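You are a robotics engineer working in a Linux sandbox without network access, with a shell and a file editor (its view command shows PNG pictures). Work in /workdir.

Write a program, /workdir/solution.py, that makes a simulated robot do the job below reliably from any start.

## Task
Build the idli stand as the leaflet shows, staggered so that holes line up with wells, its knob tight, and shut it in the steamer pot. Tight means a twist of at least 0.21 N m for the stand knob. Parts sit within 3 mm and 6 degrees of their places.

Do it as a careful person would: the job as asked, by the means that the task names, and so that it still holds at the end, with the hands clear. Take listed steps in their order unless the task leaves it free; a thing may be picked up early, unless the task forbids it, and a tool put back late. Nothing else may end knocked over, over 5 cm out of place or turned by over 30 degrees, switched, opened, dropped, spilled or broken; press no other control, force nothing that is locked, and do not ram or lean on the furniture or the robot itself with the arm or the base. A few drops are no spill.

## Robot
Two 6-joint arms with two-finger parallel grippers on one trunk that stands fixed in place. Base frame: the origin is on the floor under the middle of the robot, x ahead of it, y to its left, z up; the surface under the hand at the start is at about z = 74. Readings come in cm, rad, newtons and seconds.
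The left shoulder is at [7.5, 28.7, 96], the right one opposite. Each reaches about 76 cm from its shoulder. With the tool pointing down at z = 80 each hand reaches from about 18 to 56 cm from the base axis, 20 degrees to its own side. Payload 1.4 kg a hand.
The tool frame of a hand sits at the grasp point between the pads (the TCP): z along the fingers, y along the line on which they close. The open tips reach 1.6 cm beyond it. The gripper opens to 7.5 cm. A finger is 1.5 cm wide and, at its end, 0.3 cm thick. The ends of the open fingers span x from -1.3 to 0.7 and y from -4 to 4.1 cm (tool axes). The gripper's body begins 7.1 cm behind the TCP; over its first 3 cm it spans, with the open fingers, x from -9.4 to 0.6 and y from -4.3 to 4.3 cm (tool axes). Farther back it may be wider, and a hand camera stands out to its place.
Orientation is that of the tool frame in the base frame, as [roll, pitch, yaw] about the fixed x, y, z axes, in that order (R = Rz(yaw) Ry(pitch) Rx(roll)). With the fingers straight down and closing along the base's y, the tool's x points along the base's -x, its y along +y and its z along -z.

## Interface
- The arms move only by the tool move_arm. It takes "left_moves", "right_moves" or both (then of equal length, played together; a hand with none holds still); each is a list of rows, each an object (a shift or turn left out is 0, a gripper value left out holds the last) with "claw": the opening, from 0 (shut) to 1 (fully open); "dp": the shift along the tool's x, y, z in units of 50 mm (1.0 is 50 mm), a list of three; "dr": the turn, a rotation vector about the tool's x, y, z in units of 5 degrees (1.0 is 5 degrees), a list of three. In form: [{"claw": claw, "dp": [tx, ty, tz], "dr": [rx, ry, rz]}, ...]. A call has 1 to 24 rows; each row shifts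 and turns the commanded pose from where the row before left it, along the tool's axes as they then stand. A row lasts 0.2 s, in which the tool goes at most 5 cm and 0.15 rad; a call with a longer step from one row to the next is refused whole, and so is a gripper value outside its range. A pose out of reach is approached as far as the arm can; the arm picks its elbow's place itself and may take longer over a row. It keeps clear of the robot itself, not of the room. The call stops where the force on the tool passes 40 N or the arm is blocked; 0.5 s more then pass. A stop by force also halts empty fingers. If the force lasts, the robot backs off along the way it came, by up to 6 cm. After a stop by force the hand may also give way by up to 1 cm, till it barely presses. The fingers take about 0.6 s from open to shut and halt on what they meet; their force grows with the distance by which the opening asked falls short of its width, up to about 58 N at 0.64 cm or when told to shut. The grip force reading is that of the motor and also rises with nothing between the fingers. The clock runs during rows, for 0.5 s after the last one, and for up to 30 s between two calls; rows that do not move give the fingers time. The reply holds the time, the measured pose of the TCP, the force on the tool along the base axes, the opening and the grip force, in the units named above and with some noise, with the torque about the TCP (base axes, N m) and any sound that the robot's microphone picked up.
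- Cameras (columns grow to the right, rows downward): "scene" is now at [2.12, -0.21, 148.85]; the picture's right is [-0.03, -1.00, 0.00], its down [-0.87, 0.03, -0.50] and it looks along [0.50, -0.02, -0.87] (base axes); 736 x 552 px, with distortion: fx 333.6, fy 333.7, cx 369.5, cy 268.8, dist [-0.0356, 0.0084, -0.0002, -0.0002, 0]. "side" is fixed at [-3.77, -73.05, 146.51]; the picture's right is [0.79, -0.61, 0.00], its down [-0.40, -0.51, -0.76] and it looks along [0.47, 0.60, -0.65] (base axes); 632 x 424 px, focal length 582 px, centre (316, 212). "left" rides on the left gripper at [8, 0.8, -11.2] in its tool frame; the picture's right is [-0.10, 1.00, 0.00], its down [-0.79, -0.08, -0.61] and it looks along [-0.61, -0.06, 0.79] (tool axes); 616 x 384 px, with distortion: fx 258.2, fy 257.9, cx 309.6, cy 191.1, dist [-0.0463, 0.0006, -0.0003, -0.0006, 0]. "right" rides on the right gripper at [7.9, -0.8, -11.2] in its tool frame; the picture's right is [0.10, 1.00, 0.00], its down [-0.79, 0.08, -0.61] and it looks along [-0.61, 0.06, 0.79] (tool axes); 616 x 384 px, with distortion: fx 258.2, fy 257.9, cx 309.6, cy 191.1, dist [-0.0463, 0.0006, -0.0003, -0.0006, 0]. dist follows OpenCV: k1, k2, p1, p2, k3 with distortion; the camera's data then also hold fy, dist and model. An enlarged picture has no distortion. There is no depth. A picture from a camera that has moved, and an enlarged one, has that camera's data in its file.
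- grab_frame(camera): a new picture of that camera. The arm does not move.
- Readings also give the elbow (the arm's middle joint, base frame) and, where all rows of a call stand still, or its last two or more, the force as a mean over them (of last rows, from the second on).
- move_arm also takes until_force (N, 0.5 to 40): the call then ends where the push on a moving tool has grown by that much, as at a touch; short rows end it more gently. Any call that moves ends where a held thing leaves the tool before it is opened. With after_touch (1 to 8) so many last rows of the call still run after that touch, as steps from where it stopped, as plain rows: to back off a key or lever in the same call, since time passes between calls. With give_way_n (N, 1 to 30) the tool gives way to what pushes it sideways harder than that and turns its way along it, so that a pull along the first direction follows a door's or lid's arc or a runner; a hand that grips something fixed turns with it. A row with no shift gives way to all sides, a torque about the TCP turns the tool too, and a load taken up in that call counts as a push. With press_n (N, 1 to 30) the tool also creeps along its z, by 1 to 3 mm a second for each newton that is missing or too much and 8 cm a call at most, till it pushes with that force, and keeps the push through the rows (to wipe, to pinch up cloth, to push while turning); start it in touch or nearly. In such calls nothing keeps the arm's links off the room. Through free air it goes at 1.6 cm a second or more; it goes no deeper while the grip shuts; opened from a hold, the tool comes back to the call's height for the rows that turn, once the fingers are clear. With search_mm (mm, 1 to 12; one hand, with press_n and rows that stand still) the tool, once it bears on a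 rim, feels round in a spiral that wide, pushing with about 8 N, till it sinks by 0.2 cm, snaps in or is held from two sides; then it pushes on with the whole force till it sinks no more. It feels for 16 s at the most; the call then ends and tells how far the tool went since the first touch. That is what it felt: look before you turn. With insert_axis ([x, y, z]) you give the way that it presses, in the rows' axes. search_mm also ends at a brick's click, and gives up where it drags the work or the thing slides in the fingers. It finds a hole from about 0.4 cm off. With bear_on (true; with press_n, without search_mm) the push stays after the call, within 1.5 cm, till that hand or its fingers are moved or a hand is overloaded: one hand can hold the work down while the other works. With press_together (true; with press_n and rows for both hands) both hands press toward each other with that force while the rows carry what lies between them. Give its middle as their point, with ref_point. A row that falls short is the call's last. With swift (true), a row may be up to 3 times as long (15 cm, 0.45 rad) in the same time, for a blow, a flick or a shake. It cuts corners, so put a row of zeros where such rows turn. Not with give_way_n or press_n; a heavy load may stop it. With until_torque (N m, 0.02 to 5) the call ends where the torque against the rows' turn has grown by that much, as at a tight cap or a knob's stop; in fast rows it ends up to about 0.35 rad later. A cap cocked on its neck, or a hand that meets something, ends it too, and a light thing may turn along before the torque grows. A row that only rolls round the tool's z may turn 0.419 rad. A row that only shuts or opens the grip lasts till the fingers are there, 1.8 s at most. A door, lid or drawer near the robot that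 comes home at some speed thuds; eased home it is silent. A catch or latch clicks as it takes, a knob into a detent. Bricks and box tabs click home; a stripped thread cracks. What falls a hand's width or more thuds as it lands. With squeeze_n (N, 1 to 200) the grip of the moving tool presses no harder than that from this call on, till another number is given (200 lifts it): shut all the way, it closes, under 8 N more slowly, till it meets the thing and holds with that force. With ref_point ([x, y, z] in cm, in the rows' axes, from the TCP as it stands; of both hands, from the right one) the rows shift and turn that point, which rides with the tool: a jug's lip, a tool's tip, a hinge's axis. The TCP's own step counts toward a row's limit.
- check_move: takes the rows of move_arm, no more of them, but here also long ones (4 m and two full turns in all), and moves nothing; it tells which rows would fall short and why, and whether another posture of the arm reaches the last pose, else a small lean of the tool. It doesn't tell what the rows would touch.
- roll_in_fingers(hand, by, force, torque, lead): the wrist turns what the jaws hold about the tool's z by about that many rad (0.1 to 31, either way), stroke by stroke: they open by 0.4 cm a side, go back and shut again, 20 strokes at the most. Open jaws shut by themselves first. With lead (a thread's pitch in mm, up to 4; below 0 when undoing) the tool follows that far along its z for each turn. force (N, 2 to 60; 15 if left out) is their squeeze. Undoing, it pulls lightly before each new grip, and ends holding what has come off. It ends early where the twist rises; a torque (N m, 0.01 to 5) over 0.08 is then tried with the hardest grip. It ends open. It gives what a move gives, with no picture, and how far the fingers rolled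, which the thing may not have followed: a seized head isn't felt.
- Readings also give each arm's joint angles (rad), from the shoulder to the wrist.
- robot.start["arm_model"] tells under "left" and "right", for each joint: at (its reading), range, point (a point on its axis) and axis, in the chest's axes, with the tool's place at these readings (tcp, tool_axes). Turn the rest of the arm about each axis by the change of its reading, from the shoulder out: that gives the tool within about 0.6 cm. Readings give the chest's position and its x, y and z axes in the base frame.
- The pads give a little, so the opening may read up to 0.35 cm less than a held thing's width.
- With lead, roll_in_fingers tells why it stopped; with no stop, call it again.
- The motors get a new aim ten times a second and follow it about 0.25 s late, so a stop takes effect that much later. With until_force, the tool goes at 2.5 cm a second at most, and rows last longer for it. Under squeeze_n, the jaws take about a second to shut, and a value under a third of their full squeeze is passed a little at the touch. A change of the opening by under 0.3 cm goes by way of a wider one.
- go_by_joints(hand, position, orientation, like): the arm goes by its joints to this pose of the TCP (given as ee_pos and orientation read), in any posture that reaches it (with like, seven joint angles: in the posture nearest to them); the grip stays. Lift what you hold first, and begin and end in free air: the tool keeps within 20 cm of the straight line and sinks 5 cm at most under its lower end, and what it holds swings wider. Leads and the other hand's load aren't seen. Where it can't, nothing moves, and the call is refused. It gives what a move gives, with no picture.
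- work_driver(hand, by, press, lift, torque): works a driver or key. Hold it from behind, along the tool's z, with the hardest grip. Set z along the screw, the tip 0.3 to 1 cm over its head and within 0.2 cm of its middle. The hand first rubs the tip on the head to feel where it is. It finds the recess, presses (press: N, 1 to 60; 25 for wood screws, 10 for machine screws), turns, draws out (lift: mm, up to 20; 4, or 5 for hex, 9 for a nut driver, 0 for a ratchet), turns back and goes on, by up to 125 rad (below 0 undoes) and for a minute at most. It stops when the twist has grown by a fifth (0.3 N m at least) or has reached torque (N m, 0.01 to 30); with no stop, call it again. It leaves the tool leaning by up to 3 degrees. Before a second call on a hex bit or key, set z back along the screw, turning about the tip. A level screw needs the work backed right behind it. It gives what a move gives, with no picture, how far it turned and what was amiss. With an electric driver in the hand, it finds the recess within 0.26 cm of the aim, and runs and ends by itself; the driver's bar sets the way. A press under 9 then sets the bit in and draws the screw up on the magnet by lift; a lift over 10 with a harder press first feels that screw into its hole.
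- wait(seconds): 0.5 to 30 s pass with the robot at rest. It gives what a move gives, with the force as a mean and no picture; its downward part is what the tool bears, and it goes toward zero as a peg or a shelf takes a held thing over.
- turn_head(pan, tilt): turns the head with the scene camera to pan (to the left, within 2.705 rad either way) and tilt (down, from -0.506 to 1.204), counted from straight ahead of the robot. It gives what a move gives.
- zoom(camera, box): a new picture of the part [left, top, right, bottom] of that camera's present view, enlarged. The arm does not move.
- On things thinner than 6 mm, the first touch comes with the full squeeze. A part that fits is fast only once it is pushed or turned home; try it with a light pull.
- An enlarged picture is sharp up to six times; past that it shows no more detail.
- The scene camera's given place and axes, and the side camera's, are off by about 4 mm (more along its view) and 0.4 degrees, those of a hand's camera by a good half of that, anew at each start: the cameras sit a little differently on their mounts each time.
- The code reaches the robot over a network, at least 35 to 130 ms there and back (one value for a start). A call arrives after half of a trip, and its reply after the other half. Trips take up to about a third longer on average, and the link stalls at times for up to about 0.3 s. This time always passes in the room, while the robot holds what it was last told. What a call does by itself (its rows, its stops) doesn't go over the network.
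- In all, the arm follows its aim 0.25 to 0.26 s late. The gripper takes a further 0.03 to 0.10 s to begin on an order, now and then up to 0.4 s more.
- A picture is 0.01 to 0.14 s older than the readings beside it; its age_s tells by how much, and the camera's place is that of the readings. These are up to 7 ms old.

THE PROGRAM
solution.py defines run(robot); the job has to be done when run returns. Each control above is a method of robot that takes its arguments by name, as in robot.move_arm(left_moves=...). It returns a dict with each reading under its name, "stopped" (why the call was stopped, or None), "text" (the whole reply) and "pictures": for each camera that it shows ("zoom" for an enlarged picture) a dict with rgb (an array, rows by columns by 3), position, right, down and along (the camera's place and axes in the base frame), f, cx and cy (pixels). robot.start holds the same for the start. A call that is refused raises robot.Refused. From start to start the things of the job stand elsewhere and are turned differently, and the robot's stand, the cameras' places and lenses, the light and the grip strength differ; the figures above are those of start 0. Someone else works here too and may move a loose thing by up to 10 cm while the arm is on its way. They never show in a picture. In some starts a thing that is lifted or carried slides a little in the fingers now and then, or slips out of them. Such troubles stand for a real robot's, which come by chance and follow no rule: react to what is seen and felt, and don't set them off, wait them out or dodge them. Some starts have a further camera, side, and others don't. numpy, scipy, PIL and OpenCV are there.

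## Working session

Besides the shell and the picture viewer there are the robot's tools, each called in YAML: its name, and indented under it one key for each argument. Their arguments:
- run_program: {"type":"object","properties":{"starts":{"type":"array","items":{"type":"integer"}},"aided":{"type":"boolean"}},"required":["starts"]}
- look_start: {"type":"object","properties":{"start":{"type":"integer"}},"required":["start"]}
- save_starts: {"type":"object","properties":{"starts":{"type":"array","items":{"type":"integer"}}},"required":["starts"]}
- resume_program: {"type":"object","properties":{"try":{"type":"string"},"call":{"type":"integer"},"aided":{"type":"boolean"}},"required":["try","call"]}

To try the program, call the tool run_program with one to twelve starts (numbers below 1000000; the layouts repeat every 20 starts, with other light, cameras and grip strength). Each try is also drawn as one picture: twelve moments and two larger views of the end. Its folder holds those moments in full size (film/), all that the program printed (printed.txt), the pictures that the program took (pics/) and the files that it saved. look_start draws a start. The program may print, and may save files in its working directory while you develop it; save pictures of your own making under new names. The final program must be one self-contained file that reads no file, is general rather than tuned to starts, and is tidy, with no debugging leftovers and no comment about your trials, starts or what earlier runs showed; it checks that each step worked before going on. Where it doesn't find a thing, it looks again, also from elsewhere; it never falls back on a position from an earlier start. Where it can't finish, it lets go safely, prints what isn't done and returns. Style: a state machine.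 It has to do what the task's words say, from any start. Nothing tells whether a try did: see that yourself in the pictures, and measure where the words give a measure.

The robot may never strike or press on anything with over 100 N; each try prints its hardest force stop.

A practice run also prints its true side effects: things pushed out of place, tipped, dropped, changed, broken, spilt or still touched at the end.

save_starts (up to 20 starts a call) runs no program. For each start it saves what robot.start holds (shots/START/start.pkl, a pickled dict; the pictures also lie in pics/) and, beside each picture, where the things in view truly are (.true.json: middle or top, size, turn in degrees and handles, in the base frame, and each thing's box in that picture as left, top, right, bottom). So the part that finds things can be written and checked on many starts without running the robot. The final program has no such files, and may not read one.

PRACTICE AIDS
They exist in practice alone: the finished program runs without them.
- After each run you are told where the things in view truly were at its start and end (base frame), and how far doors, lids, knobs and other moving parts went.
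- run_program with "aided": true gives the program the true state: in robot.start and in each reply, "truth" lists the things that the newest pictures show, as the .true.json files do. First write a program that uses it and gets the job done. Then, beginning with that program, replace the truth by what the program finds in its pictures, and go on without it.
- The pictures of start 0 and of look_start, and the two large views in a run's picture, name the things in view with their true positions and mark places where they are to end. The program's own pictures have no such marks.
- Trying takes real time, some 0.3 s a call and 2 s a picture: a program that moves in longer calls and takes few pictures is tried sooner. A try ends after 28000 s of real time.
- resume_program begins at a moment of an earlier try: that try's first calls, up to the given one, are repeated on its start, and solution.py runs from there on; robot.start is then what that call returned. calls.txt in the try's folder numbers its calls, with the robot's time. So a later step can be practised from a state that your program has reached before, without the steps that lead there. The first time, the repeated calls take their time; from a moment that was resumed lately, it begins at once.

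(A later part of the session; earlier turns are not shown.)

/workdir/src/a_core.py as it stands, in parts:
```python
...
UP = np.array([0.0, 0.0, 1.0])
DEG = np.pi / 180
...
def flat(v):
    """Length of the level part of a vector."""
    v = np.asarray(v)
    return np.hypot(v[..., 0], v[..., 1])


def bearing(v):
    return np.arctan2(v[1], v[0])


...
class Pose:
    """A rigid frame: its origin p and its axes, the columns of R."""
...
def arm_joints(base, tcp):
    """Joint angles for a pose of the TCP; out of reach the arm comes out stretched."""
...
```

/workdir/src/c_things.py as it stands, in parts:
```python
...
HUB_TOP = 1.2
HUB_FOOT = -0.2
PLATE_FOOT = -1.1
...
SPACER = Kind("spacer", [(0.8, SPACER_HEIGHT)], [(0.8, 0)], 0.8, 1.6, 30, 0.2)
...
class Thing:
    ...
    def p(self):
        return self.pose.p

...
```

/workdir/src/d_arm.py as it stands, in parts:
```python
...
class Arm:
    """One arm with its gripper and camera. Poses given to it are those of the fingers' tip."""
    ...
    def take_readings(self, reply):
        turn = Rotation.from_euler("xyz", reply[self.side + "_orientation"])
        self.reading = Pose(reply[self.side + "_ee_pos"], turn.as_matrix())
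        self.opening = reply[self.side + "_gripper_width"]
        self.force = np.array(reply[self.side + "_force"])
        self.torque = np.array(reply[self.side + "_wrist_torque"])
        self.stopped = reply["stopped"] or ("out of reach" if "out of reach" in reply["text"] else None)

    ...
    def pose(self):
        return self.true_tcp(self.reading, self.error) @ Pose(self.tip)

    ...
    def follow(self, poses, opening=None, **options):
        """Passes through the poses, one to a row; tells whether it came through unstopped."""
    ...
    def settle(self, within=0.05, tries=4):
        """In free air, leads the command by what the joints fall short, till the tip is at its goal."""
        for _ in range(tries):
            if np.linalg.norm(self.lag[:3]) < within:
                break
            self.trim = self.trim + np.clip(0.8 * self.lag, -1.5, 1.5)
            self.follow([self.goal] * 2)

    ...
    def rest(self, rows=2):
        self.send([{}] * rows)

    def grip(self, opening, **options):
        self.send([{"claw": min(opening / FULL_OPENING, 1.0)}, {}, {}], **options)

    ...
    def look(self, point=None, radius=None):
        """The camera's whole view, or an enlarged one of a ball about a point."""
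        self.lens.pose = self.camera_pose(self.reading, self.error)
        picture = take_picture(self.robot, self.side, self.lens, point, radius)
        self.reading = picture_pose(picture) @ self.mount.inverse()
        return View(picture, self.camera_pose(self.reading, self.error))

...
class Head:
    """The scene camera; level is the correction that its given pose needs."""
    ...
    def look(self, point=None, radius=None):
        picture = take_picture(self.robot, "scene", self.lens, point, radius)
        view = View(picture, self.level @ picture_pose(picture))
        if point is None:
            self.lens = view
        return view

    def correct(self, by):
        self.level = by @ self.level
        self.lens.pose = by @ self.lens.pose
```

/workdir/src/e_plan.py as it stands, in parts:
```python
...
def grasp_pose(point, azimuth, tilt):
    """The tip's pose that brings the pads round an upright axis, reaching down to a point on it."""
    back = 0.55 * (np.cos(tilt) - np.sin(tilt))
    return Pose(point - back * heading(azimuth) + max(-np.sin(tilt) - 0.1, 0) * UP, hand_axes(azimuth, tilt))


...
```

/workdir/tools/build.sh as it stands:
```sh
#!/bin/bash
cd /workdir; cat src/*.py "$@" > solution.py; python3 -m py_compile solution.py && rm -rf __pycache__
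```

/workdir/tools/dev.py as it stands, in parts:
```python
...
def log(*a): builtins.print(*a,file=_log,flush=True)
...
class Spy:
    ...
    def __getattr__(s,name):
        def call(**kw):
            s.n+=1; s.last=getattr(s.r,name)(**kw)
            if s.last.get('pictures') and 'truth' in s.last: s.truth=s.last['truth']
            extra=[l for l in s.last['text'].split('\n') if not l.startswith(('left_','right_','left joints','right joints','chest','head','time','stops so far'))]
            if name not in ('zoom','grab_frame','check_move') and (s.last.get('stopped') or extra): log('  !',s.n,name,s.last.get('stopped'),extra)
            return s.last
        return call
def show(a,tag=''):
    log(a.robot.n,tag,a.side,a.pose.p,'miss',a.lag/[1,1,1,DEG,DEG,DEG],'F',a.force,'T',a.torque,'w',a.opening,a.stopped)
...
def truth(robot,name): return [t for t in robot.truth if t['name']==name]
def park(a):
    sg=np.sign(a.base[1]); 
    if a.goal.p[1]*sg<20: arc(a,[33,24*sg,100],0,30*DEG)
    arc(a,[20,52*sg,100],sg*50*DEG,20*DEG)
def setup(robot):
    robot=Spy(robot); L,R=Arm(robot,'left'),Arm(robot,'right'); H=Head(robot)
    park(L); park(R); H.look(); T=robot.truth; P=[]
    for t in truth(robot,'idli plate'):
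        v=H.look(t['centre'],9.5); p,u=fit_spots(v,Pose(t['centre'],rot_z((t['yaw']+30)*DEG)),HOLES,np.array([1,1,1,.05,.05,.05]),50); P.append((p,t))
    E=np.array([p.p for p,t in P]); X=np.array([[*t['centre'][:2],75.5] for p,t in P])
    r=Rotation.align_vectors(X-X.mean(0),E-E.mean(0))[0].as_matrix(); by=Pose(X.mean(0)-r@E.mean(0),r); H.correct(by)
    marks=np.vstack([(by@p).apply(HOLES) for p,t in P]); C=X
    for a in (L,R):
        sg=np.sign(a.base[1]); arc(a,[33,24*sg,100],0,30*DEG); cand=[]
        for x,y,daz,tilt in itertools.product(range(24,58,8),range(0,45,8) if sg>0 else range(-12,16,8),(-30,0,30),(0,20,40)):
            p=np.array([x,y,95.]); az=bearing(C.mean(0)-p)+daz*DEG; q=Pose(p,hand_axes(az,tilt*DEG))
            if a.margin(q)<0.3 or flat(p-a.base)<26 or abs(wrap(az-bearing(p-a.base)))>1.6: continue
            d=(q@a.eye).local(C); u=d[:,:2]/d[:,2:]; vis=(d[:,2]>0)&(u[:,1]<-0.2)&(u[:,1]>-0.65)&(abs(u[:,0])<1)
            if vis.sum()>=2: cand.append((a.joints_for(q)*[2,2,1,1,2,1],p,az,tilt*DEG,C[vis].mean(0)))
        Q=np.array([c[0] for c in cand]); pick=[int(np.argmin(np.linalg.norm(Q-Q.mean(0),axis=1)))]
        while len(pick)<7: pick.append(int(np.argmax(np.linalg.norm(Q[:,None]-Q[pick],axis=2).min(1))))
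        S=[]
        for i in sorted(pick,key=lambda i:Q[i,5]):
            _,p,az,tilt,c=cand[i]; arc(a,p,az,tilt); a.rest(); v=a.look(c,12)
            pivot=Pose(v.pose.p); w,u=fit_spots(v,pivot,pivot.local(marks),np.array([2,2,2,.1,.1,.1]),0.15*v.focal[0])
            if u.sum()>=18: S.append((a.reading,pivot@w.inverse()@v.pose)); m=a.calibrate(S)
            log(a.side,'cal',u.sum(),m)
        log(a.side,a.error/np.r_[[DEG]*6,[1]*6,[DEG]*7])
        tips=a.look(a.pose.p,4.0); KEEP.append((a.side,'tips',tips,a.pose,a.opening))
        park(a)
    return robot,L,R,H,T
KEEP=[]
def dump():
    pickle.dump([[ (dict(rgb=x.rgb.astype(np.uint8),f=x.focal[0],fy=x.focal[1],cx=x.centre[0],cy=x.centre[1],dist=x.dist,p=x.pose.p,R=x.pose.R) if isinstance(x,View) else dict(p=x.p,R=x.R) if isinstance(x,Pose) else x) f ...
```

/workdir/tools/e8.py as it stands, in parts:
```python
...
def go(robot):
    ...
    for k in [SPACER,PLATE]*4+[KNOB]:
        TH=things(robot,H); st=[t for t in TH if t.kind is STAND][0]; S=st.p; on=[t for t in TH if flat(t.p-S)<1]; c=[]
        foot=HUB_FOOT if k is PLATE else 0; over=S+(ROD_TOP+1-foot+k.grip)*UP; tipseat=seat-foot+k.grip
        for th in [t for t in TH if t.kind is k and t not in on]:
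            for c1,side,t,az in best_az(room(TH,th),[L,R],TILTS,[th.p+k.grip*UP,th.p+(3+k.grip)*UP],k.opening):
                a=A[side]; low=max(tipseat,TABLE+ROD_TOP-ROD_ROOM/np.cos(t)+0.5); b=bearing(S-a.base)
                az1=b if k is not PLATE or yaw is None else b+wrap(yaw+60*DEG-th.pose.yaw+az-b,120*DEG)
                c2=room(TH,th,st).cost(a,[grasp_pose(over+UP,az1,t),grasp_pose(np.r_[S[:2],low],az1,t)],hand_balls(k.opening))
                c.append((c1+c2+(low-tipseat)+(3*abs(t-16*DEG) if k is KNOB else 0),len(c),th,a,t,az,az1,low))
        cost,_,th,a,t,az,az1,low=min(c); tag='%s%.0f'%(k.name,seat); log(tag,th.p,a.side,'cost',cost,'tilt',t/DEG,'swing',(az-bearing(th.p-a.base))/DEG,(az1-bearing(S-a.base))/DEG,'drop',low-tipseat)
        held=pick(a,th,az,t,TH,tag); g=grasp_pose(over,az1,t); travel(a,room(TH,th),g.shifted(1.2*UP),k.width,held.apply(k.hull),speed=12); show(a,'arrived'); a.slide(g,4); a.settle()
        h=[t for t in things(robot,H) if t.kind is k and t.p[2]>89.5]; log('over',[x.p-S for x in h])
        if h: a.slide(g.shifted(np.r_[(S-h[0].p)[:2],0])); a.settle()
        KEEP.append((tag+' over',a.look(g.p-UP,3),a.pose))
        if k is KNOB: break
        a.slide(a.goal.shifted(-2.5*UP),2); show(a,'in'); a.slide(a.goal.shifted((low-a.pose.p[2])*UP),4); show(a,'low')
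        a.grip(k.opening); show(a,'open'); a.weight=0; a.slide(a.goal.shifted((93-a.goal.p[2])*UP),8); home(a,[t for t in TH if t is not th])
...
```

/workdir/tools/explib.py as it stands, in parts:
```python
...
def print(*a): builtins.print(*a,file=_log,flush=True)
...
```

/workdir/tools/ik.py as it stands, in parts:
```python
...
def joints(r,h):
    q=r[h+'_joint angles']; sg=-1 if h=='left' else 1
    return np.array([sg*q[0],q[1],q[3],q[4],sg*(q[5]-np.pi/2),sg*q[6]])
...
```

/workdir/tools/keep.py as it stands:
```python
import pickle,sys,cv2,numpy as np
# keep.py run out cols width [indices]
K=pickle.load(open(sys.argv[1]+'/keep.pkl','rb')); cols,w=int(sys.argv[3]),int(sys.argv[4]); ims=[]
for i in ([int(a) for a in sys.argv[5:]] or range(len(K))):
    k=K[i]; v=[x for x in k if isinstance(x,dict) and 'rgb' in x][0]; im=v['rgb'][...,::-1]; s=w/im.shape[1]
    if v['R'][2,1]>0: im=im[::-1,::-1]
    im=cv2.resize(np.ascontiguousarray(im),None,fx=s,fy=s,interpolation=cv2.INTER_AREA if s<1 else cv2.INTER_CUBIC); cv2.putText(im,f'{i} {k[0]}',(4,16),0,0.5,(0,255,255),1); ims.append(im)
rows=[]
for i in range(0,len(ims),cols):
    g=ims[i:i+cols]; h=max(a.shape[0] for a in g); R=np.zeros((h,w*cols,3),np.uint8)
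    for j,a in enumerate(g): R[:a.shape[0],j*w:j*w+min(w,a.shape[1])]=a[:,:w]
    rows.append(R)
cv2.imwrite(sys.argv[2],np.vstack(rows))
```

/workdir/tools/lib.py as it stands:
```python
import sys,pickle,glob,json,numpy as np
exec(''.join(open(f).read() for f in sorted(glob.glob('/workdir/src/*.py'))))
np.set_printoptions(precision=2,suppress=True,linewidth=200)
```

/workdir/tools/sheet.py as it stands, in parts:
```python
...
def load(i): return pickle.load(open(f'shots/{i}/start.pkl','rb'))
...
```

run_program:
  starts: [9]
  aided: true

```text
start 9: the program crashed; ended at 13 s after 13 calls; force stops 0; side effects: none; picture: runs/010_start9/film.png
truly, at the start (base frame, cm): idli stand middle [45.8, -3.8, 82.1], turned 170.0 degrees; spacer sleeve middle [29.8, -0.9, 75.0], turned -8.0 degrees; idli plate middle [31.6, 32.1, 75.5], turned -90.0 degrees; spacer sleeve middle [56.4, -5.4, 75.0], turned 161.0 degrees; idli plate middle [29.3, 13.7, 75.5], turned -84.0 degrees; spacer sleeve middle [24.0, -2.0, 75.0], turned 50.0 degrees; idli plate middle [49.7, 32.1, 75.5], turned -130.0 degrees; spacer sleeve middle [35.4, -0.3, 75.0], turned 120.0 degrees; idli plate middle [49.8, 14.0, 75.5], turned -80.0 degrees; steamer pot middle [49.7, -27.0, 81.8], turned -45.0 degrees; steamer lid middle [33.2, -40.5, 77.8], turned -90.0 degrees; stand knob middle [30.6, -17.2, 76.0], turned 167.0 degrees; orange tray middle [29.7, -18.5, 74.5], turned -90.0 degrees; teal tray middle [40.7, 23.0, 74.5], turned -90.0 degrees; leaflet middle [71.9, -2.1, 87.3], turned -91.0 degrees; paste cup middle [69.7, 26.5, 77.6], turned -90.0 degrees
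truly, at the end (base frame, cm): idli stand middle [45.8, -3.8, 82.1], turned 170.0 degrees; spacer sleeve middle [29.8, -0.9, 75.0], turned -8.0 degrees; idli plate middle [31.6, 32.1, 75.5], turned -90.0 degrees; spacer sleeve middle [56.4, -5.4, 75.0], turned 161.0 degrees; idli plate middle [29.3, 13.7, 75.5], turned -84.0 degrees; spacer sleeve middle [24.0, -2.0, 75.0], turned 50.0 degrees; idli plate middle [49.7, 32.1, 75.5], turned -130.0 degrees; spacer sleeve middle [35.4, -0.3, 75.0], turned 120.0 degrees; idli plate middle [49.8, 14.0, 75.5], turned -80.0 degrees; steamer pot middle [49.7, -27.0, 81.8], turned -45.0 degrees; steamer lid middle [33.2, -40.5, 77.8], turned -90.0 degrees; stand knob middle [30.6, -17.2, 76.0], turned 167.0 degrees; teal tray middle [40.7, 23.0, 74.5], turned -90.0 degrees; orange tray middle [29.7, -18.5, 74.5], turned -90.0 degrees
Traceback (most recent call last):
  File "solution.py", line 675, in run
    try: go(robot)
         ~~^^^^^^^
  File "solution.py", line 695, in go
    robot,L,R,H,T=setup(robot); A={'left':L,'right':R}
                  ~~~~~^^^^^^^
  File "solution.py", line 666, in setup
    log(a.side,'cal',u.sum(),m)
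                             ^
UnboundLocalError: cannot access local variable 'm' where it is not associated with a value
```

```bash
cd /workdir && sed -i 's/^        S=\[\]$/        S=[]; m=None/' tools/dev.py && tools/build.sh tools/dev.py tools/e8.py
```

```text
(no output)
```

run_program:
  starts: [9]
  aided: true

```text
start 9: the program crashed; ended at 340 s after 276 calls; force stops 0; side effects: none; picture: runs/011_start9/film.png
truly, at the start (base frame, cm): idli stand middle [45.8, -3.8, 82.1], turned 170.0 degrees; spacer sleeve middle [29.8, -0.9, 75.0], turned -8.0 degrees; idli plate middle [31.6, 32.1, 75.5], turned -90.0 degrees; spacer sleeve middle [56.4, -5.4, 75.0], turned 161.0 degrees; idli plate middle [29.3, 13.7, 75.5], turned -84.0 degrees; spacer sleeve middle [24.0, -2.0, 75.0], turned 50.0 degrees; idli plate middle [49.7, 32.1, 75.5], turned -130.0 degrees; spacer sleeve middle [35.4, -0.3, 75.0], turned 120.0 degrees; idli plate middle [49.8, 14.0, 75.5], turned -80.0 degrees; steamer pot middle [49.7, -27.0, 81.8], turned -45.0 degrees; steamer lid middle [33.2, -40.5, 77.8], turned -90.0 degrees; stand knob middle [30.6, -17.2, 76.0], turned 167.0 degrees; orange tray middle [29.7, -18.5, 74.5], turned -90.0 degrees; teal tray middle [40.7, 23.0, 74.5], turned -90.0 degrees; leaflet middle [71.9, -2.1, 87.3], turned -91.0 degrees; paste cup middle [69.7, 26.5, 77.6], turned -90.0 degrees
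truly, at the end (base frame, cm): idli stand middle [45.9, -3.8, 82.1], turned 170.0 degrees; spacer sleeve middle [46.0, -3.8, 76.6], turned -28.0 degrees; idli plate middle [31.6, 32.1, 75.5], turned -90.0 degrees; spacer sleeve middle [56.4, -5.4, 75.0], turned 161.0 degrees; idli plate middle [46.0, -3.8, 77.7], turned -113.0 degrees; spacer sleeve middle [46.0, -3.8, 83.2], turned 95.0 degrees; idli plate middle [45.9, -3.9, 81.0], turned -173.0 degrees; spacer sleeve middle [46.0, -3.8, 79.9], turned 125.0 degrees; idli plate middle [46.0, -3.8, 84.3], turned -112.0 degrees; steamer pot middle [49.7, -27.0, 81.8], turned -45.0 degrees; steamer lid middle [33.2, -40.5, 77.8], turned -90.0 degrees; stand knob middle [30.6, -17.2, 76.0], turned 167.0 degrees; orange tray middle [29.7, -18.5, 74.5], turned -90.0 degrees; teal tray middle [40.7, 23.0, 74.5], turned -90.0 degrees
Traceback (most recent call last):
  File "solution.py", line 675, in run
    try: go(robot)
         ~~^^^^^^^
  File "solution.py", line 712, in go
    cost,_,th,a,t,az,az1,low=min(c); tag='%s%.0f'%(k.name,seat); log(tag,th.p,a.side,'cost',cost,'tilt',t/DEG,'swing',(az-bearing(th.p-a.base))/DEG,(az1-bearing(S-a.base))/DEG,'drop',low-tipseat)
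                             ~~~^^^
ValueError: min() iterable argument is empty
```

```bash
cd /workdir && cut -c1-260 runs/011_start9/log.txt | grep -v -E ' (borne|shut|arrived|open) ' | head -70
```

```text
left cal 9 None
left cal 13 None
left cal 28 [0.08]
left cal 53 [0.77 0.63]
left cal 36 [1.2  1.38 1.48]
left cal 45 [1.32 1.96 0.97 1.21]
left cal 28 [1.66 1.56 0.77 2.15 1.25]
left [-0.8  -0.35  0.17  0.45 -3.29  2.34  0.21 -0.56 -0.14  0.34 -0.15 -0.09 -0.26 -0.28  0.05  0.17  0.25  0.37 -0.03]
right cal 53 [0.03]
right cal 46 [0.82 0.77]
right cal 53 [1.37 0.34 1.17]
right cal 50 [1.84 0.41 1.02 1.55]
right cal 63 [1.78 1.68 1.   2.04 2.73]
right cal 56 [2.31 1.84 1.01 1.54 2.74 2.4 ]
right cal 54 [2.42 3.07 0.92 1.73 1.59 2.89 3.37]
right [ 0.11  0.   -0.3   0.14  0.41 -3.43 -0.12  0.15  0.   -0.17 -0.12  0.13  0.11  0.1   0.01  0.33  0.13  0.27  0.01]
spacer76 [29.8 -0.9 74. ] right cost 3.10029674286347 tilt 47.0 swing 0.0 0.0 drop 2.963022352010924
68 spacer76 at right [29.82 -0.9  74.81] miss [ 0.    0.02 -0.01  0.12 -0.08  0.01] F [-1.4 -0.7  0.5] T [-0.02  0.01  0.03] w 3.15 None
73 spacer76 up right [29.8  -0.92 77.48] miss [ 0.02  0.04  0.32  0.12 -0.08  0.01] F [ 0.3  0.  -2.7] T [ 0.06 -0.02  0.  ] w 1.43 None
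over [array([-0.1,  0. , 17.7])]
88 in right [45.89 -3.77 89.62] miss [ 0.03 -0.02 -0.02  0.12  0.27  0.03] F [-0.2  0.1  0.5] T [0.02 0.06 0.01] w 1.42 None
89 low right [45.97 -3.82 79.28] miss [-0.05  0.03  0.07  0.11  0.28  0.03] F [-3.2 -1.7  2.6] T [-0.09  0.1  -0.02] w 1.45 None
spacer76 ON [] [([45.9, -3.8, 76.6], -28.0, 0, [75.6, 77.6])] [([45.8, -3.8, 82.1], 170.0, 0, [74.0, 90.3])]
plate78 [29.3 13.7 75.5] right cost 1.2630223520109212 tilt 47.0 swing 0.0 0.0 drop 1.2630223520109212
105 plate78 at right [29.36 13.83 75.87] miss [-0.05 -0.11 -0.07 -0.46  0.12  0.06] F [-0.6 -0.2  1.3] T [ 0.03  0.01 -0.02] w 3.31 None
110 plate78 up right [29.09 13.24 78.3 ] miss [ 0.22  0.48  0.5   1.31 -0.61  0.21] F [-0.7 -0.3 -3.4] T [ 0.1  -0.06  0.  ] w 1.67 None
over [array([-0.2,  0. , 17.8])]
123 in right [46.08 -3.8  89.61] miss [-0.06  0.01 -0.31  0.16  0.35 -0.28] F [1.  1.1 2.7] T [-0.08  0.11 -0.02] w 1.67 None
124 low right [45.99 -3.75 79.06] miss [ 0.04 -0.03 -0.    0.36 -0.18 -0.37] F [-0.1 -0.2  1.4] T [-0.06  0.09 -0.01] w 1.67 None
plate78 ON [([45.9, -3.8, 77.7], -113.0, 0, [76.6, 78.9])] [([45.9, -3.8, 76.6], -28.0, 0, [75.6, 77.6])] [([45.9, -3.8, 82.1], 170.0, 0, [74.0, 90.3])]
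spacer79 [35.4 -0.3 74. ] left cost 0.4131971950541904 tilt 47.0 swing 0.0 0.0 drop 0.0
139 spacer79 at left [35.42 -0.32 74.81] miss [-0.    0.   -0.01  0.03  0.3   0.  ] F [-0.1 -0.5  0.4] T [0.   0.01 0.06] w 3.13 None
144 spacer79 up left [35.14 -0.11 77.31] miss [ 0.28 -0.21  0.49 -0.46 -0.36  0.2 ] F [-0.3  0.4 -3.2] T [-0.05 -0.03 -0.01] w 1.49 None
over [array([ 0.1, -0.1, 17.5])]
159 in left [45.89 -3.74 90.11] miss [-0.07  0.03 -0.51  0.28  0.37 -0.09] F [ 0.1 -0.5  0.7] T [ 0.01  0.05 -0.02] w 1.48 None
160 low left [45.8  -3.82 79.63] miss [ 0.02  0.1  -0.44  0.29  0.12  0.08] F [-0.8  0.4  2.7] T [ 0.08  0.11 -0.01] w 1.48 None
spacer79 ON [([46.0, -3.8, 77.7], -113.0, 0, [76.6, 78.9])] [([46.0, -3.8, 76.6], -28.0, 0, [75.6, 77.6]), ([46.0, -3.8, 79.9], 125.0, 0, [78.9, 80.9])] [([45.9, -3.8, 82.1], 170.0, 0, [74.0, 90.3])]
plate81 [49.7 32.1 75.5] left cost 0.4390377039204209 tilt 33.0 swing 0.0 0.027468490402880765 drop 0.09956631587959919
176 plate81 at left [49.61 32.06 75.79] miss [-0.07  0.04  0.01  0.19  0.1   0.09] F [ 1.2 -0.1  1. ] T [ 0.02 -0.01  0.02] w 3.33 None
181 plate81 up left [49.34 32.09 78.48] miss [ 0.2   0.    0.32  0.18 -0.31  0.06] F [ 4.2 -0.5 -5.1] T [-0.04 -0.1  -0.01] w 1.7 None
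over [array([ 0. ,  0.3, 17.4])]
196 in left [45.71 -4.   89.38] miss [ 0.06  0.01 -0.08  0.13  0.11 -0.02] F [ 1.4 -0.7 -0.3] T [0.06 0.05 0.01] w 1.7 None
197 low left [45.76 -4.08 81.51] miss [ 0.02  0.08 -0.09  0.06  0.19 -0.09] F [ 0.2 -0.3  1.4] T [ 0.07  0.08 -0.02] w 1.7 None
plate81 ON [([46.0, -3.8, 77.7], -113.0, 0, [76.6, 78.9]), ([45.9, -3.9, 81.0], -173.0, 0, [79.9, 82.2])] [([46.0, -3.8, 76.6], -28.0, 0, [75.6, 77.6]), ([46.0, -3.8, 79.9], 125.0, 0, [78.9, 80.9])] [([45.9, -3.8, 82.1], 170.0, 0, [74.0, 90.3])]
spacer82 [24. -2. 74.] left cost 0.373392323555142 tilt 33.0 swing -23.999999999999996 0.0 drop 0.0
211 spacer82 at left [24.   -1.86 74.82] miss [-0.02  0.02 -0.02  0.17 -0.06 -0.02] F [0.1 0.2 0.7] T [0.04 0.04 0.  ] w 3.08 None
216 spacer82 up left [23.89 -1.61 77.31] miss [ 0.09 -0.23  0.49 -0.34 -0.24 -0.12] F [-0.4  0.2 -2.3] T [-0.02 -0.02  0.03] w 1.5 None
over [array([ 0.1, -0.1, 17.4])]
231 in left [45.69 -3.69 90.38] miss [-0.02  0.1  -0.78  0.3   0.32  0.06] F [ 0.9 -0.1  1.3] T [0.   0.09 0.01] w 1.5 None
232 low left [45.62 -3.72 83.06] miss [ 0.05  0.12 -0.83  0.27  0.29  0.06] F [ 2.  -0.7  2.2] T [0.03 0.11 0.01] w 1.5 None
spacer82 ON [([46.0, -3.8, 77.7], -113.0, 0, [76.6, 78.9]), ([45.9, -3.9, 81.0], -173.0, 0, [79.9, 82.2])] [([46.0, -3.8, 76.6], -28.0, 0, [75.6, 77.6]), ([46.0, -3.9, 83.2], 95.0, 0, [82.2, 84.2]), ([46.0, -3.8, 79.9], 125.0, 0, [78.9, 80.9])] [([45.9, -3.8, 
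plate84 [49.8 14.  75.5] left cost 0.3638440413813648 tilt 25.0 swing 12.0 -0.7956917556551993 drop 0.0
248 plate84 at left [49.55 14.09 75.69] miss [-0.01 -0.05  0.11 -0.16 -0.16  0.11] F [-0.9 -0.2 -0.4] T [0.   0.   0.01] w 3.31 None
253 plate84 up left [49.68 13.91 78.74] miss [-0.14  0.12  0.06  0.24  0.14  0.1 ] F [-1.3  1.  -3.5] T [-0.04 -0.12  0.02] w 1.6 None
over [array([-0.2,  0.2, 17.8])]
268 in left [45.81 -3.79 88.81] miss [ 0.09 -0.03  0.49 -0.37 -0.45  0.1 ] F [ 3.  -2.2 -0.3] T [ 0.02  0.04 -0.01] w 1.6 None
269 low left [45.79 -3.95 85.39] miss [ 0.11  0.12 -0.21  0.05  0.09  0.22] F [-5.   4.5 -1.2] T [ 0.01  0.06 -0.05] w 1.6 None
plate84 ON [([46.0, -3.8, 77.7], -113.0, 0, [76.6, 78.9]), ([45.9, -3.9, 81.0], -173.0, 0, [79.9, 82.2]), ([46.0, -3.8, 84.3], -112.0, 0, [83.2, 85.5])] [([46.0, -3.8, 76.6], -28.0, 0, [75.6, 77.6]), ([46.0, -3.8, 83.2], 95.0, 0, [82.2, 84.2]), ([46.0, -3.8, 7
```

```bash
cd /workdir
sed -i 's/^HUB_FOOT = -0.2/HUB_FOOT = -0.1/' src/c_things.py
python3 - <<'E'
s=open('tools/e8.py').read()
s=s.replace("c.append((c1+c2+(low-tipseat)","c.append((c1+c2-(20 if k is SPACER and flat(th.p-S)<13 and th.p[0]>S[0] else 0)+(low-tipseat)")
open('tools/e8.py','w').write(s)
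s=open('tools/dev.py').read()
s=s.replace("            return s.last\n","            if name=='move_arm' and ARMS: JL.append([(x.side,arm_joints(x.base,x.aim),np.array(s.last[x.side+'_joint angles']),x.weight,np.array(s.last[x.side+'_force'])) for x in ARMS if x.side+'_moves' in kw][0])\n            return s.last\n")
s=s.replace("H=Head(robot)\n    park(L)","H=Head(robot); ARMS.extend([L,R])\n    park(L)").replace("KEEP=[]\ndef dump():\n","KEEP=[]; ARMS=[]; JL=[]\ndef dump():\n    pickle.dump(JL,open('joints.pkl','wb'))\n")
open('tools/dev.py','w').write(s)
E
tools/build.sh tools/dev.py tools/e8.py
```

```text
(no output)
```

run_program:
  starts: [9]
  aided: true

```text
start 9: the program ran to its end; ended at 462 s after 388 calls; force stops 0; side effects: idli knob is still touched; picture: runs/012_start9/film.png
truly, at the start (base frame, cm): idli stand middle [45.8, -3.8, 82.1], turned 170.0 degrees; spacer sleeve middle [29.8, -0.9, 75.0], turned -8.0 degrees; idli plate middle [31.6, 32.1, 75.5], turned -90.0 degrees; spacer sleeve middle [56.4, -5.4, 75.0], turned 161.0 degrees; idli plate middle [29.3, 13.7, 75.5], turned -84.0 degrees; spacer sleeve middle [24.0, -2.0, 75.0], turned 50.0 degrees; idli plate middle [49.7, 32.1, 75.5], turned -130.0 degrees; spacer sleeve middle [35.4, -0.3, 75.0], turned 120.0 degrees; idli plate middle [49.8, 14.0, 75.5], turned -80.0 degrees; steamer pot middle [49.7, -27.0, 81.8], turned -45.0 degrees; steamer lid middle [33.2, -40.5, 77.8], turned -90.0 degrees; stand knob middle [30.6, -17.2, 76.0], turned 167.0 degrees; orange tray middle [29.7, -18.5, 74.5], turned -90.0 degrees; teal tray middle [40.7, 23.0, 74.5], turned -90.0 degrees; leaflet middle [71.9, -2.1, 87.3], turned -91.0 degrees; paste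 cup middle [69.7, 26.5, 77.6], turned -90.0 degrees
truly, at the end (base frame, cm): idli stand middle [46.4, -4.0, 82.1], turned 170.0 degrees; spacer sleeve middle [46.4, -3.9, 79.9], turned 5.0 degrees; idli plate middle [46.4, -4.0, 87.6], turned -172.0 degrees; spacer sleeve middle [46.5, -3.9, 76.6], turned 168.0 degrees; idli plate middle [46.5, -4.0, 77.7], turned -114.0 degrees; spacer sleeve middle [46.5, -3.9, 86.5], turned 5.0 degrees; idli plate middle [46.5, -4.0, 81.0], turned -173.0 degrees; spacer sleeve middle [46.5, -4.0, 83.2], turned 122.0 degrees; idli plate middle [46.5, -4.0, 84.3], turned -112.0 degrees; steamer pot middle [48.2, -21.2, 81.8], turned -45.0 degrees; steamer lid middle [33.2, -40.5, 77.8], turned -90.0 degrees; stand knob middle [46.4, -3.9, 91.0], turned 160.0 degrees; leaflet middle [71.9, -2.1, 87.3], turned -91.0 degrees; orange tray middle [29.7, -18.5, 74.5], turned -90.0 degrees; teal tray middle [40.7, 23.0, 74.5], turned -90.0 degrees; paste cup middle [69.7, 26.5, 77.6], turned -90.0 degrees
```

```bash
cd /workdir && cut -c1-200 runs/012_start9/log.txt | grep -v -E ' (borne|shut|arrived|open|cal|ON|up) ' | tail -52; python3 - <<'E'
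import pickle
K=pickle.load(open('/workdir/runs/012_start9/keep.pkl','rb')); print([(i,k[0]) for i,k in enumerate(K)][-14:])
E
```

```text
over [array([-0.1,  0. , 17.7])]
122 in right [46.07 -3.69 89.6 ] miss [-0.05  0.   -0.4  -0.18  0.29  0.05] F [ 0.8  1.2 -0.1] T [-0.01  0.    0.01] w 1.66 None
123 low right [46.07 -3.63 79.14] miss [-0.05 -0.06 -0.18  0.12 -0.17  0.04] F [-1.1  0.   2.2] T [-0.08  0.1  -0.01] w 1.66 None
spacer79 [29.8 -0.9 74. ] left cost 0.4737169957410676 tilt 47.0 swing 0.0 0.0 drop 0.0
136 spacer79 at left [29.82 -0.93 74.84] miss [-0.01  0.01 -0.04 -0.02  0.09 -0.02] F [-0.8  1.6  2.5] T [0.08 0.05 0.02] w 3.12 None
over [array([-0.1,  0. , 17.3])]
155 in left [46.45 -3.97 90.93] miss [-0.32  0.25 -1.33  1.08  1.16 -0.04] F [-1.2  0.   3. ] T [0.08 0.06 0.03] w 1.5 None
156 low left [46.42 -4.1  79.57] miss [-0.3   0.38 -1.2   1.07  0.95  0.09] F [-1.   0.5  5.3] T [0.08 0.08 0.02] w 1.5 None
plate81 [49.7 32.1 75.5] left cost 0.5630952558439255 tilt 33.0 swing 0.0 -0.15772173903271783 drop 0.19956631587960771
172 plate81 at left [49.48 32.11 75.67] miss [ 0.06 -0.01  0.13  0.04  0.02 -0.11] F [ 0.3  0.6 -0.6] T [0.04 0.01 0.03] w 3.3 None
over [array([ 0.1,  0.1, 17.7])]
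190 in left [46.12 -3.98 89.56] miss [ 0.06 -0.01 -0.36 -0.    0.1   0.04] F [ 0.3 -0.7 -0.3] T [ 0.04  0.08 -0.02] w 1.75 None
191 low left [46.15 -4.11 81.4 ] miss [ 0.03  0.12 -0.26 -0.09 -0.02  0.04] F [-0.3  0.   0.3] T [ 0.02  0.09 -0.03] w 1.75 None
spacer82 [35.4 -0.3 74. ] left cost 0.27337242711411885 tilt 40.0 swing 0.0 0.0 drop 0.0
207 spacer82 at left [35.36 -0.24 74.76] miss [-0.01 -0.01  0.04  0.15  0.07  0.26] F [ 0.7 -0.8  0.7] T [-0.06  0.01  0.05] w 3.08 None
over [array([ 0.1,  0. , 17.6])]
225 in left [46.28 -4.01 89.98] miss [-0.04  0.05 -0.38  0.18  0.09  0.01] F [-2.7  1.5  0.6] T [0.03 0.03 0.02] w 1.4 None
226 low left [46.29 -3.96 82.97] miss [-0.04  0.01 -0.35  0.15  0.06 -0.05] F [-1.2  0.5  1.8] T [0.05 0.07 0.01] w 1.4 None
plate84 [49.8 14.  75.5] left cost 0.46480969018204704 tilt 25.0 swing 12.0 -0.9808819850908106 drop 0.0
240 plate84 at left [49.58 14.04 75.81] miss [-0.04 -0.   -0.01 -0.05  0.01  0.05] F [ 0.8 -0.2  0.4] T [-0.01  0.01  0.04] w 3.32 None
over [array([-0.1,  0.2, 17.3])]
260 in left [46.2  -3.97 89.02] miss [ 0.1  -0.06  0.18 -0.26 -0.09 -0.33] F [ 3.3 -3.2 -0.1] T [ 0.04  0.04 -0.03] w 1.6 None
261 low left [46.29 -3.96 85.28] miss [ 0.01 -0.07 -0.5   0.02  0.26 -0.33] F [ 7.6 -5.8 -0.2] T [0.06 0.1  0.05] w 1.6 None
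spacer86 [24. -2. 74.] right cost 0.3536674385896505 tilt 33.0 swing 24.0 0.0 drop 0.0
279 spacer86 at right [23.99 -2.27 74.74] miss [-0.01  0.11  0.06  0.22 -0.05  0.  ] F [-0.4 -0.8  0.2] T [ 0.01  0.01 -0.05] w 3.04 None
over [array([ 0. , -0.1, 17.5])]
296 in right [46.28 -3.94 89.89] miss [-0.02 -0.05 -0.29 -0.04  0.06  0.  ] F [0.2 0.7 1.5] T [-0.05  0.03 -0.02] w 1.43 None
297 low right [46.3  -3.98 86.29] miss [-0.04 -0.01 -0.28  0.1  -0.    0.18] F [4.1 1.5 1.2] T [-0.06  0.08  0.  ] w 1.43 None
plate88 [31.6 32.1 75.5] left cost 0.7641114453393318 tilt 25.0 swing 36.0 -1.2182093360028343 drop 0.0
313 plate88 at left [31.35 31.88 75.73] miss [ 0.04  0.05  0.07  0.25 -0.16  0.02] F [ 1.5 -0.5  0.1] T [-0.03 -0.03 -0.04] w 3.31 None
over [array([ 0.2,  0.1, 17.6])]
334 in left [45.99 -3.93 88.93] miss [ 0.01  0.01  0.27 -0.41 -0.3   0.06] F [ 3.7 -2.3 -0.5] T [-0.02  0.04 -0.03] w 1.69 None
335 low left [46.03 -3.9  88.03] miss [-0.03 -0.02  0.13 -0.41 -0.37 -0.03] F [ 1.8 -0.5 -0.2] T [ 0.06  0.03 -0.02] w 1.69 None
knob89 [ 30.6 -17.2  74.4] right cost 0.48241705450326694 tilt 25.0 swing 12.0 0.0 drop 0.0
351 knob89 at right [ 30.41 -17.4   76.49] miss [-0.01  0.03  0.01  0.14  0.05 -0.03] F [-0.4  0.5  1.6] T [ 0.01  0.07 -0.03] w 4.49 None
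over [array([-0.1, -0.2, 17.5])]
371 knob down right [46.29 -3.92 92.89] miss [-0.01 -0.02  0.11 -0.04 -0.07 -0.11] F [ 1.1 -0.1  0.7] T [-0.01  0.03  0.03] w 2.84 None
[([46.3, -3.9, 92.8], 160.0, 0, [91.2, 94.5])]
373 knob down right [46.19 -3.95 92.38] miss [ 0.08  0.    0.22  0.01 -0.17 -0.22] F [1.3 1.  1.3] T [-0.04  0.01  0.03] w 2.84 None
[([46.3, -4.0, 92.3], 160.0, 0, [90.6, 94.0])]
375 knob down right [46.3  -3.92 92.21] miss [-0.02 -0.03 -0.01 -0.1   0.03 -0.11] F [ 1.6  0.2 -0.1] T [-0.02  0.04 -0.01] w 2.84 None
[([46.4, -3.9, 92.1], 160.0, 0, [90.5, 93.8])]
377 knob down right [46.31 -3.93 91.71] miss [-0.03 -0.02  0.09 -0.1   0.03 -0.11] F [2.  2.2 1.3] T [-0.01  0.06 -0.02] w 2.84 None
[([46.4, -3.9, 91.6], 160.0, 0, [90.0, 93.3])]
379 knob down right [46.27 -3.9  91.3 ] miss [ 0.   -0.04  0.1  -0.1   0.03 -0.11] F [ 0.7  0.  -0.2] T [-0.01  0.07  0.04] w 2.84 None
[([46.4, -3.9, 91.2], 160.0, 0, [89.6, 92.9])]
381 knob down right [46.3  -3.9  91.07] miss [-0.02 -0.05 -0.07  0.05 -0.02  0.23] F [-6.6 -5.2 -2.5] T [0.12 0.06 0.11] w 2.84 None
[([46.4, -4.0, 91.0], 160.0, 0, [89.4, 92.7])]
383 knob down right [46.31 -3.91 91.08] miss [-0.04 -0.03 -0.48 -0.18  0.18  0.29] F [1.5 0.6 3.9] T [0.03 0.18 0.06] w 2.84 None
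[([46.4, -4.0, 91.0], 160.0, 0, [89.4, 92.7])]
385 knob down right [46.33 -3.91 91.05] miss [-0.05 -0.04 -0.85 -0.29  0.39  0.29] F [3.4 0.9 5.6] T [-0.01  0.14  0.02] w 2.84 None
[([46.4, -3.9, 91.0], 160.0, 0, [89.4, 92.7])]
[(24, 'plate84 over'), (25, 'plate84 on'), (26, 'spacer86 at'), (27, 'spacer86 held'), (28, 'spacer86 over'), (29, 'spacer86 on'), (30, 'plate88 at'), (31, 'plate88 held'), (32, 'plate88 over'), (33, 'plate88 on'), (34, 'knob89 at'), (35, 'knob89 held'), (36, 'knob89 over'), (37, 'knob on')]
```

```bash
cd /workdir && python3 tools/keep.py runs/012_start9 v/a.png 3 600 29 31 33 34 36 37; python3 - <<'E'
exec(open('/workdir/tools/lib.py').read())
J=pickle.load(open('runs/012_start9/joints.pkl','rb'))
for side in ('left','right'):
    r=[j for j in J if j[0]==side and j[3]==0]; cmd=np.array([j[1] for j in r]); q=np.array([np.delete(j[2],2) for j in r]); e=(cmd-q)/DEG; dq=np.diff(q,axis=0)/DEG
    print(side,len(r))
    for k in range(6):
        m=dq[:,k]>1; n=dq[:,k]<-1; print(k,'up',np.percentile(e[1:][m,k],[10,50,90]),'down',np.percentile(e[1:][n,k],[10,50,90]))
E
grep -n "" runs/012_start9/calls.txt | tail -3
```

```text
left 80
0 up [-102.17  -78.07    4.26] down [-77.47  86.64 120.05]
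1 up [-0.02  0.29  0.62] down [-0.43 -0.07  0.31]
2 up [-0.47 -0.07  0.26] down [-1.55 -0.68 -0.03]
3 up [0.17 0.49 1.08] down [-0.43 -0.07  0.17]
4 up [-149.35  -88.2   -73.4 ] down [-84.45 -77.48 -43.85]
5 up [-100.43  -15.34    1.73] down [-42.13  12.39  89.02]
right 68
0 up [0.02 0.19 0.44] down [-0.47 -0.03  0.13]
1 up [-0.18  0.28  0.57] down [-0.57 -0.4   0.02]
2 up [-0.37  0.18  0.43] down [-1.21 -0.03  0.45]
3 up [0.17 0.41 0.75] down [-0.4  -0.13  0.05]
4 up [-90.17 -89.74 -89.47] down [-90.3  -90.11 -89.89]
5 up [-0.1   0.19  0.57] down [-0.31 -0.25  0.07]
386:386 461.4 s grab_frame
387:387 461.5 s zoom
388:388 462.5 s move_arm
```

View /workdir/v/a.png

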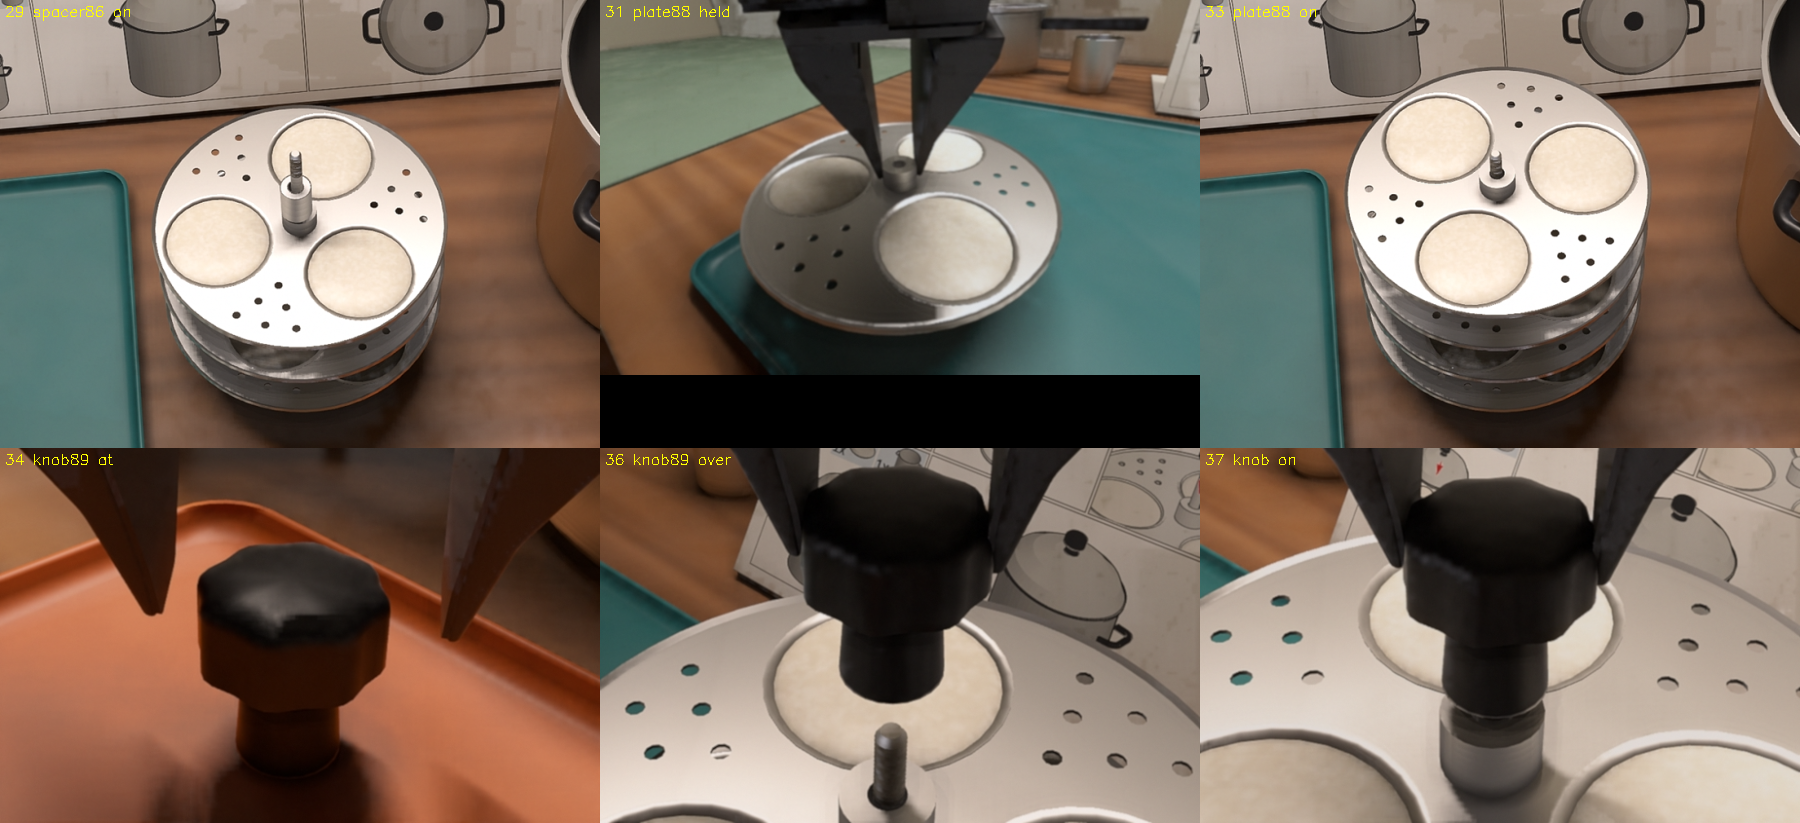

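```bash
cd /workdir
cat > tools/embed.py <<'E'
import sys,pickle,base64,zlib,numpy as np
st=pickle.load(open(sys.argv[1],'rb')); s=pickle.load(open(f'/workdir/shots/{sys.argv[2]}/start.pkl','rb'))
for p in s['pictures'].values(): p['rgb']=np.zeros_like(p['rgb'])
print('import base64,zlib,pickle\nSTATE,START=pickle.loads(zlib.decompress(base64.b64decode(%r)))'%base64.b64encode(zlib.compress(pickle.dumps((st,s)))))
E
python3 tools/embed.py runs/012_start9/state.pkl 9 > /tmp/st.py
cat > tools/res.py <<'E'
def revive(robot):
    now=robot.start; robot=Spy(robot); robot.start=START; L,R=Arm(robot,'left'),Arm(robot,'right'); H=Head(robot); H.correct(Pose(*STATE['level']))
    for a in (L,R):
        e,ap,aR,gp,gR,a.trim,a.weight=STATE['arms'][a.side]; a.error=e; a.aim=Pose(ap,aR); a.goal=Pose(gp,gR); a.take_readings(now)
    return robot,L,R,H
def save(robot,L,R,H,**kw):
    pickle.dump(dict(n=robot.n,level=(H.level.p,H.level.R),arms={x.side:(x.error,x.aim.p,x.aim.R,x.goal.p,x.goal.R,x.trim,x.weight) for x in (L,R)},**kw),open('state.pkl','wb'))
def run(robot):
    try: go(robot)
    finally: dump()
E
cat > tools/e9.py <<'E'
def go(robot):
    robot,L,R,H=revive(robot); a=R; S=np.array([46.4,-4.0,0])
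    def st():
        H.look(); f=lambda n:[(t['centre'],t['yaw'],t['tilt']) for t in truth(robot,n)]
        log('   knob',f('stand knob'),'stand',f('idli stand'),'plates',[t['yaw'] for t in sorted(truth(robot,'idli plate'),key=lambda t:t['centre'][2])])
    z=a.pose.p[2]; b=bearing(S-a.base); t=25*DEG
    def at(s): return grasp_pose(np.r_[S[:2],z],b+s*DEG,t)
    def sweep(s0,s1,step=7,**kw): return a.follow([at(s) for s in np.linspace(s0,s1,int(abs(s1-s0)/step)+2)[1:]],**kw)
    a.trim[:]=0; sweep(0,-45); show(a,'turned'); st()
    for k in range(26):
        a.grip(4.2); sweep(-45,45,8); a.settle(0.1,2); a.grip(0,squeeze_n=40); show(a,'grip'); ok=sweep(45,-45,until_torque=0.3); show(a,'turned'); st()
        z=truth(robot,'stand knob')[0]['centre'][2]+0.2
        if not ok: break
    KEEP.append(('knob',a.look(a.pose.p-UP,3),a.pose)); a.rest(); save(robot,L,R,H,S=S)
E
tools/build.sh tools/dev.py /tmp/st.py tools/res.py tools/e9.py
```

```text
(no output)
```

resume_program:
  try: "012_start9"
  call: 388
  aided: true

```text
start 9: the program ran to its end; ended at 733 s after 156 calls; force stops 0; side effects: idli knob is still touched; picture: runs/013_start9/film.png
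truly, at the start (base frame, cm): idli stand middle [45.8, -3.8, 82.1], turned 170.0 degrees; spacer sleeve middle [29.8, -0.9, 75.0], turned -8.0 degrees; idli plate middle [31.6, 32.1, 75.5], turned -90.0 degrees; spacer sleeve middle [56.4, -5.4, 75.0], turned 161.0 degrees; idli plate middle [29.3, 13.7, 75.5], turned -84.0 degrees; spacer sleeve middle [24.0, -2.0, 75.0], turned 50.0 degrees; idli plate middle [49.7, 32.1, 75.5], turned -130.0 degrees; spacer sleeve middle [35.4, -0.3, 75.0], turned 120.0 degrees; idli plate middle [49.8, 14.0, 75.5], turned -80.0 degrees; steamer pot middle [49.7, -27.0, 81.8], turned -45.0 degrees; steamer lid middle [33.2, -40.5, 77.8], turned -90.0 degrees; stand knob middle [30.6, -17.2, 76.0], turned 167.0 degrees; orange tray middle [29.7, -18.5, 74.5], turned -90.0 degrees; teal tray middle [40.7, 23.0, 74.5], turned -90.0 degrees; leaflet middle [71.9, -2.1, 87.3], turned -91.0 degrees; paste cup middle [69.7, 26.5, 77.6], turned -90.0 degrees
truly, at the end (base frame, cm): idli stand middle [46.7, -4.4, 82.1], turned -42.0 degrees; spacer sleeve middle [46.7, -4.5, 79.9], turned 152.0 degrees; idli plate middle [46.7, -4.4, 87.6], turned -25.0 degrees; spacer sleeve middle [46.7, -4.4, 76.6], turned -44.0 degrees; idli plate middle [46.7, -4.3, 77.7], turned 34.0 degrees; spacer sleeve middle [46.7, -4.4, 86.5], turned 152.0 degrees; idli plate middle [46.7, -4.4, 81.0], turned -26.0 degrees; spacer sleeve middle [46.8, -4.4, 83.2], turned -91.0 degrees; idli plate middle [46.7, -4.4, 84.3], turned 35.0 degrees; steamer pot middle [48.2, -21.2, 81.8], turned -45.0 degrees; steamer lid middle [33.2, -40.5, 77.8], turned -90.0 degrees; stand knob middle [46.7, -4.4, 90.4], turned -47.0 degrees; leaflet middle [71.9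, -2.1, 87.3], turned -91.0 degrees; orange tray middle [29.7, -18.5, 74.5], turned -90.0 degrees; teal tray middle [40.7, 23.0, 74.5], turned -90.0 degrees; paste cup middle [69.7, 26.5, 77.6], turned -90.0 degrees
```

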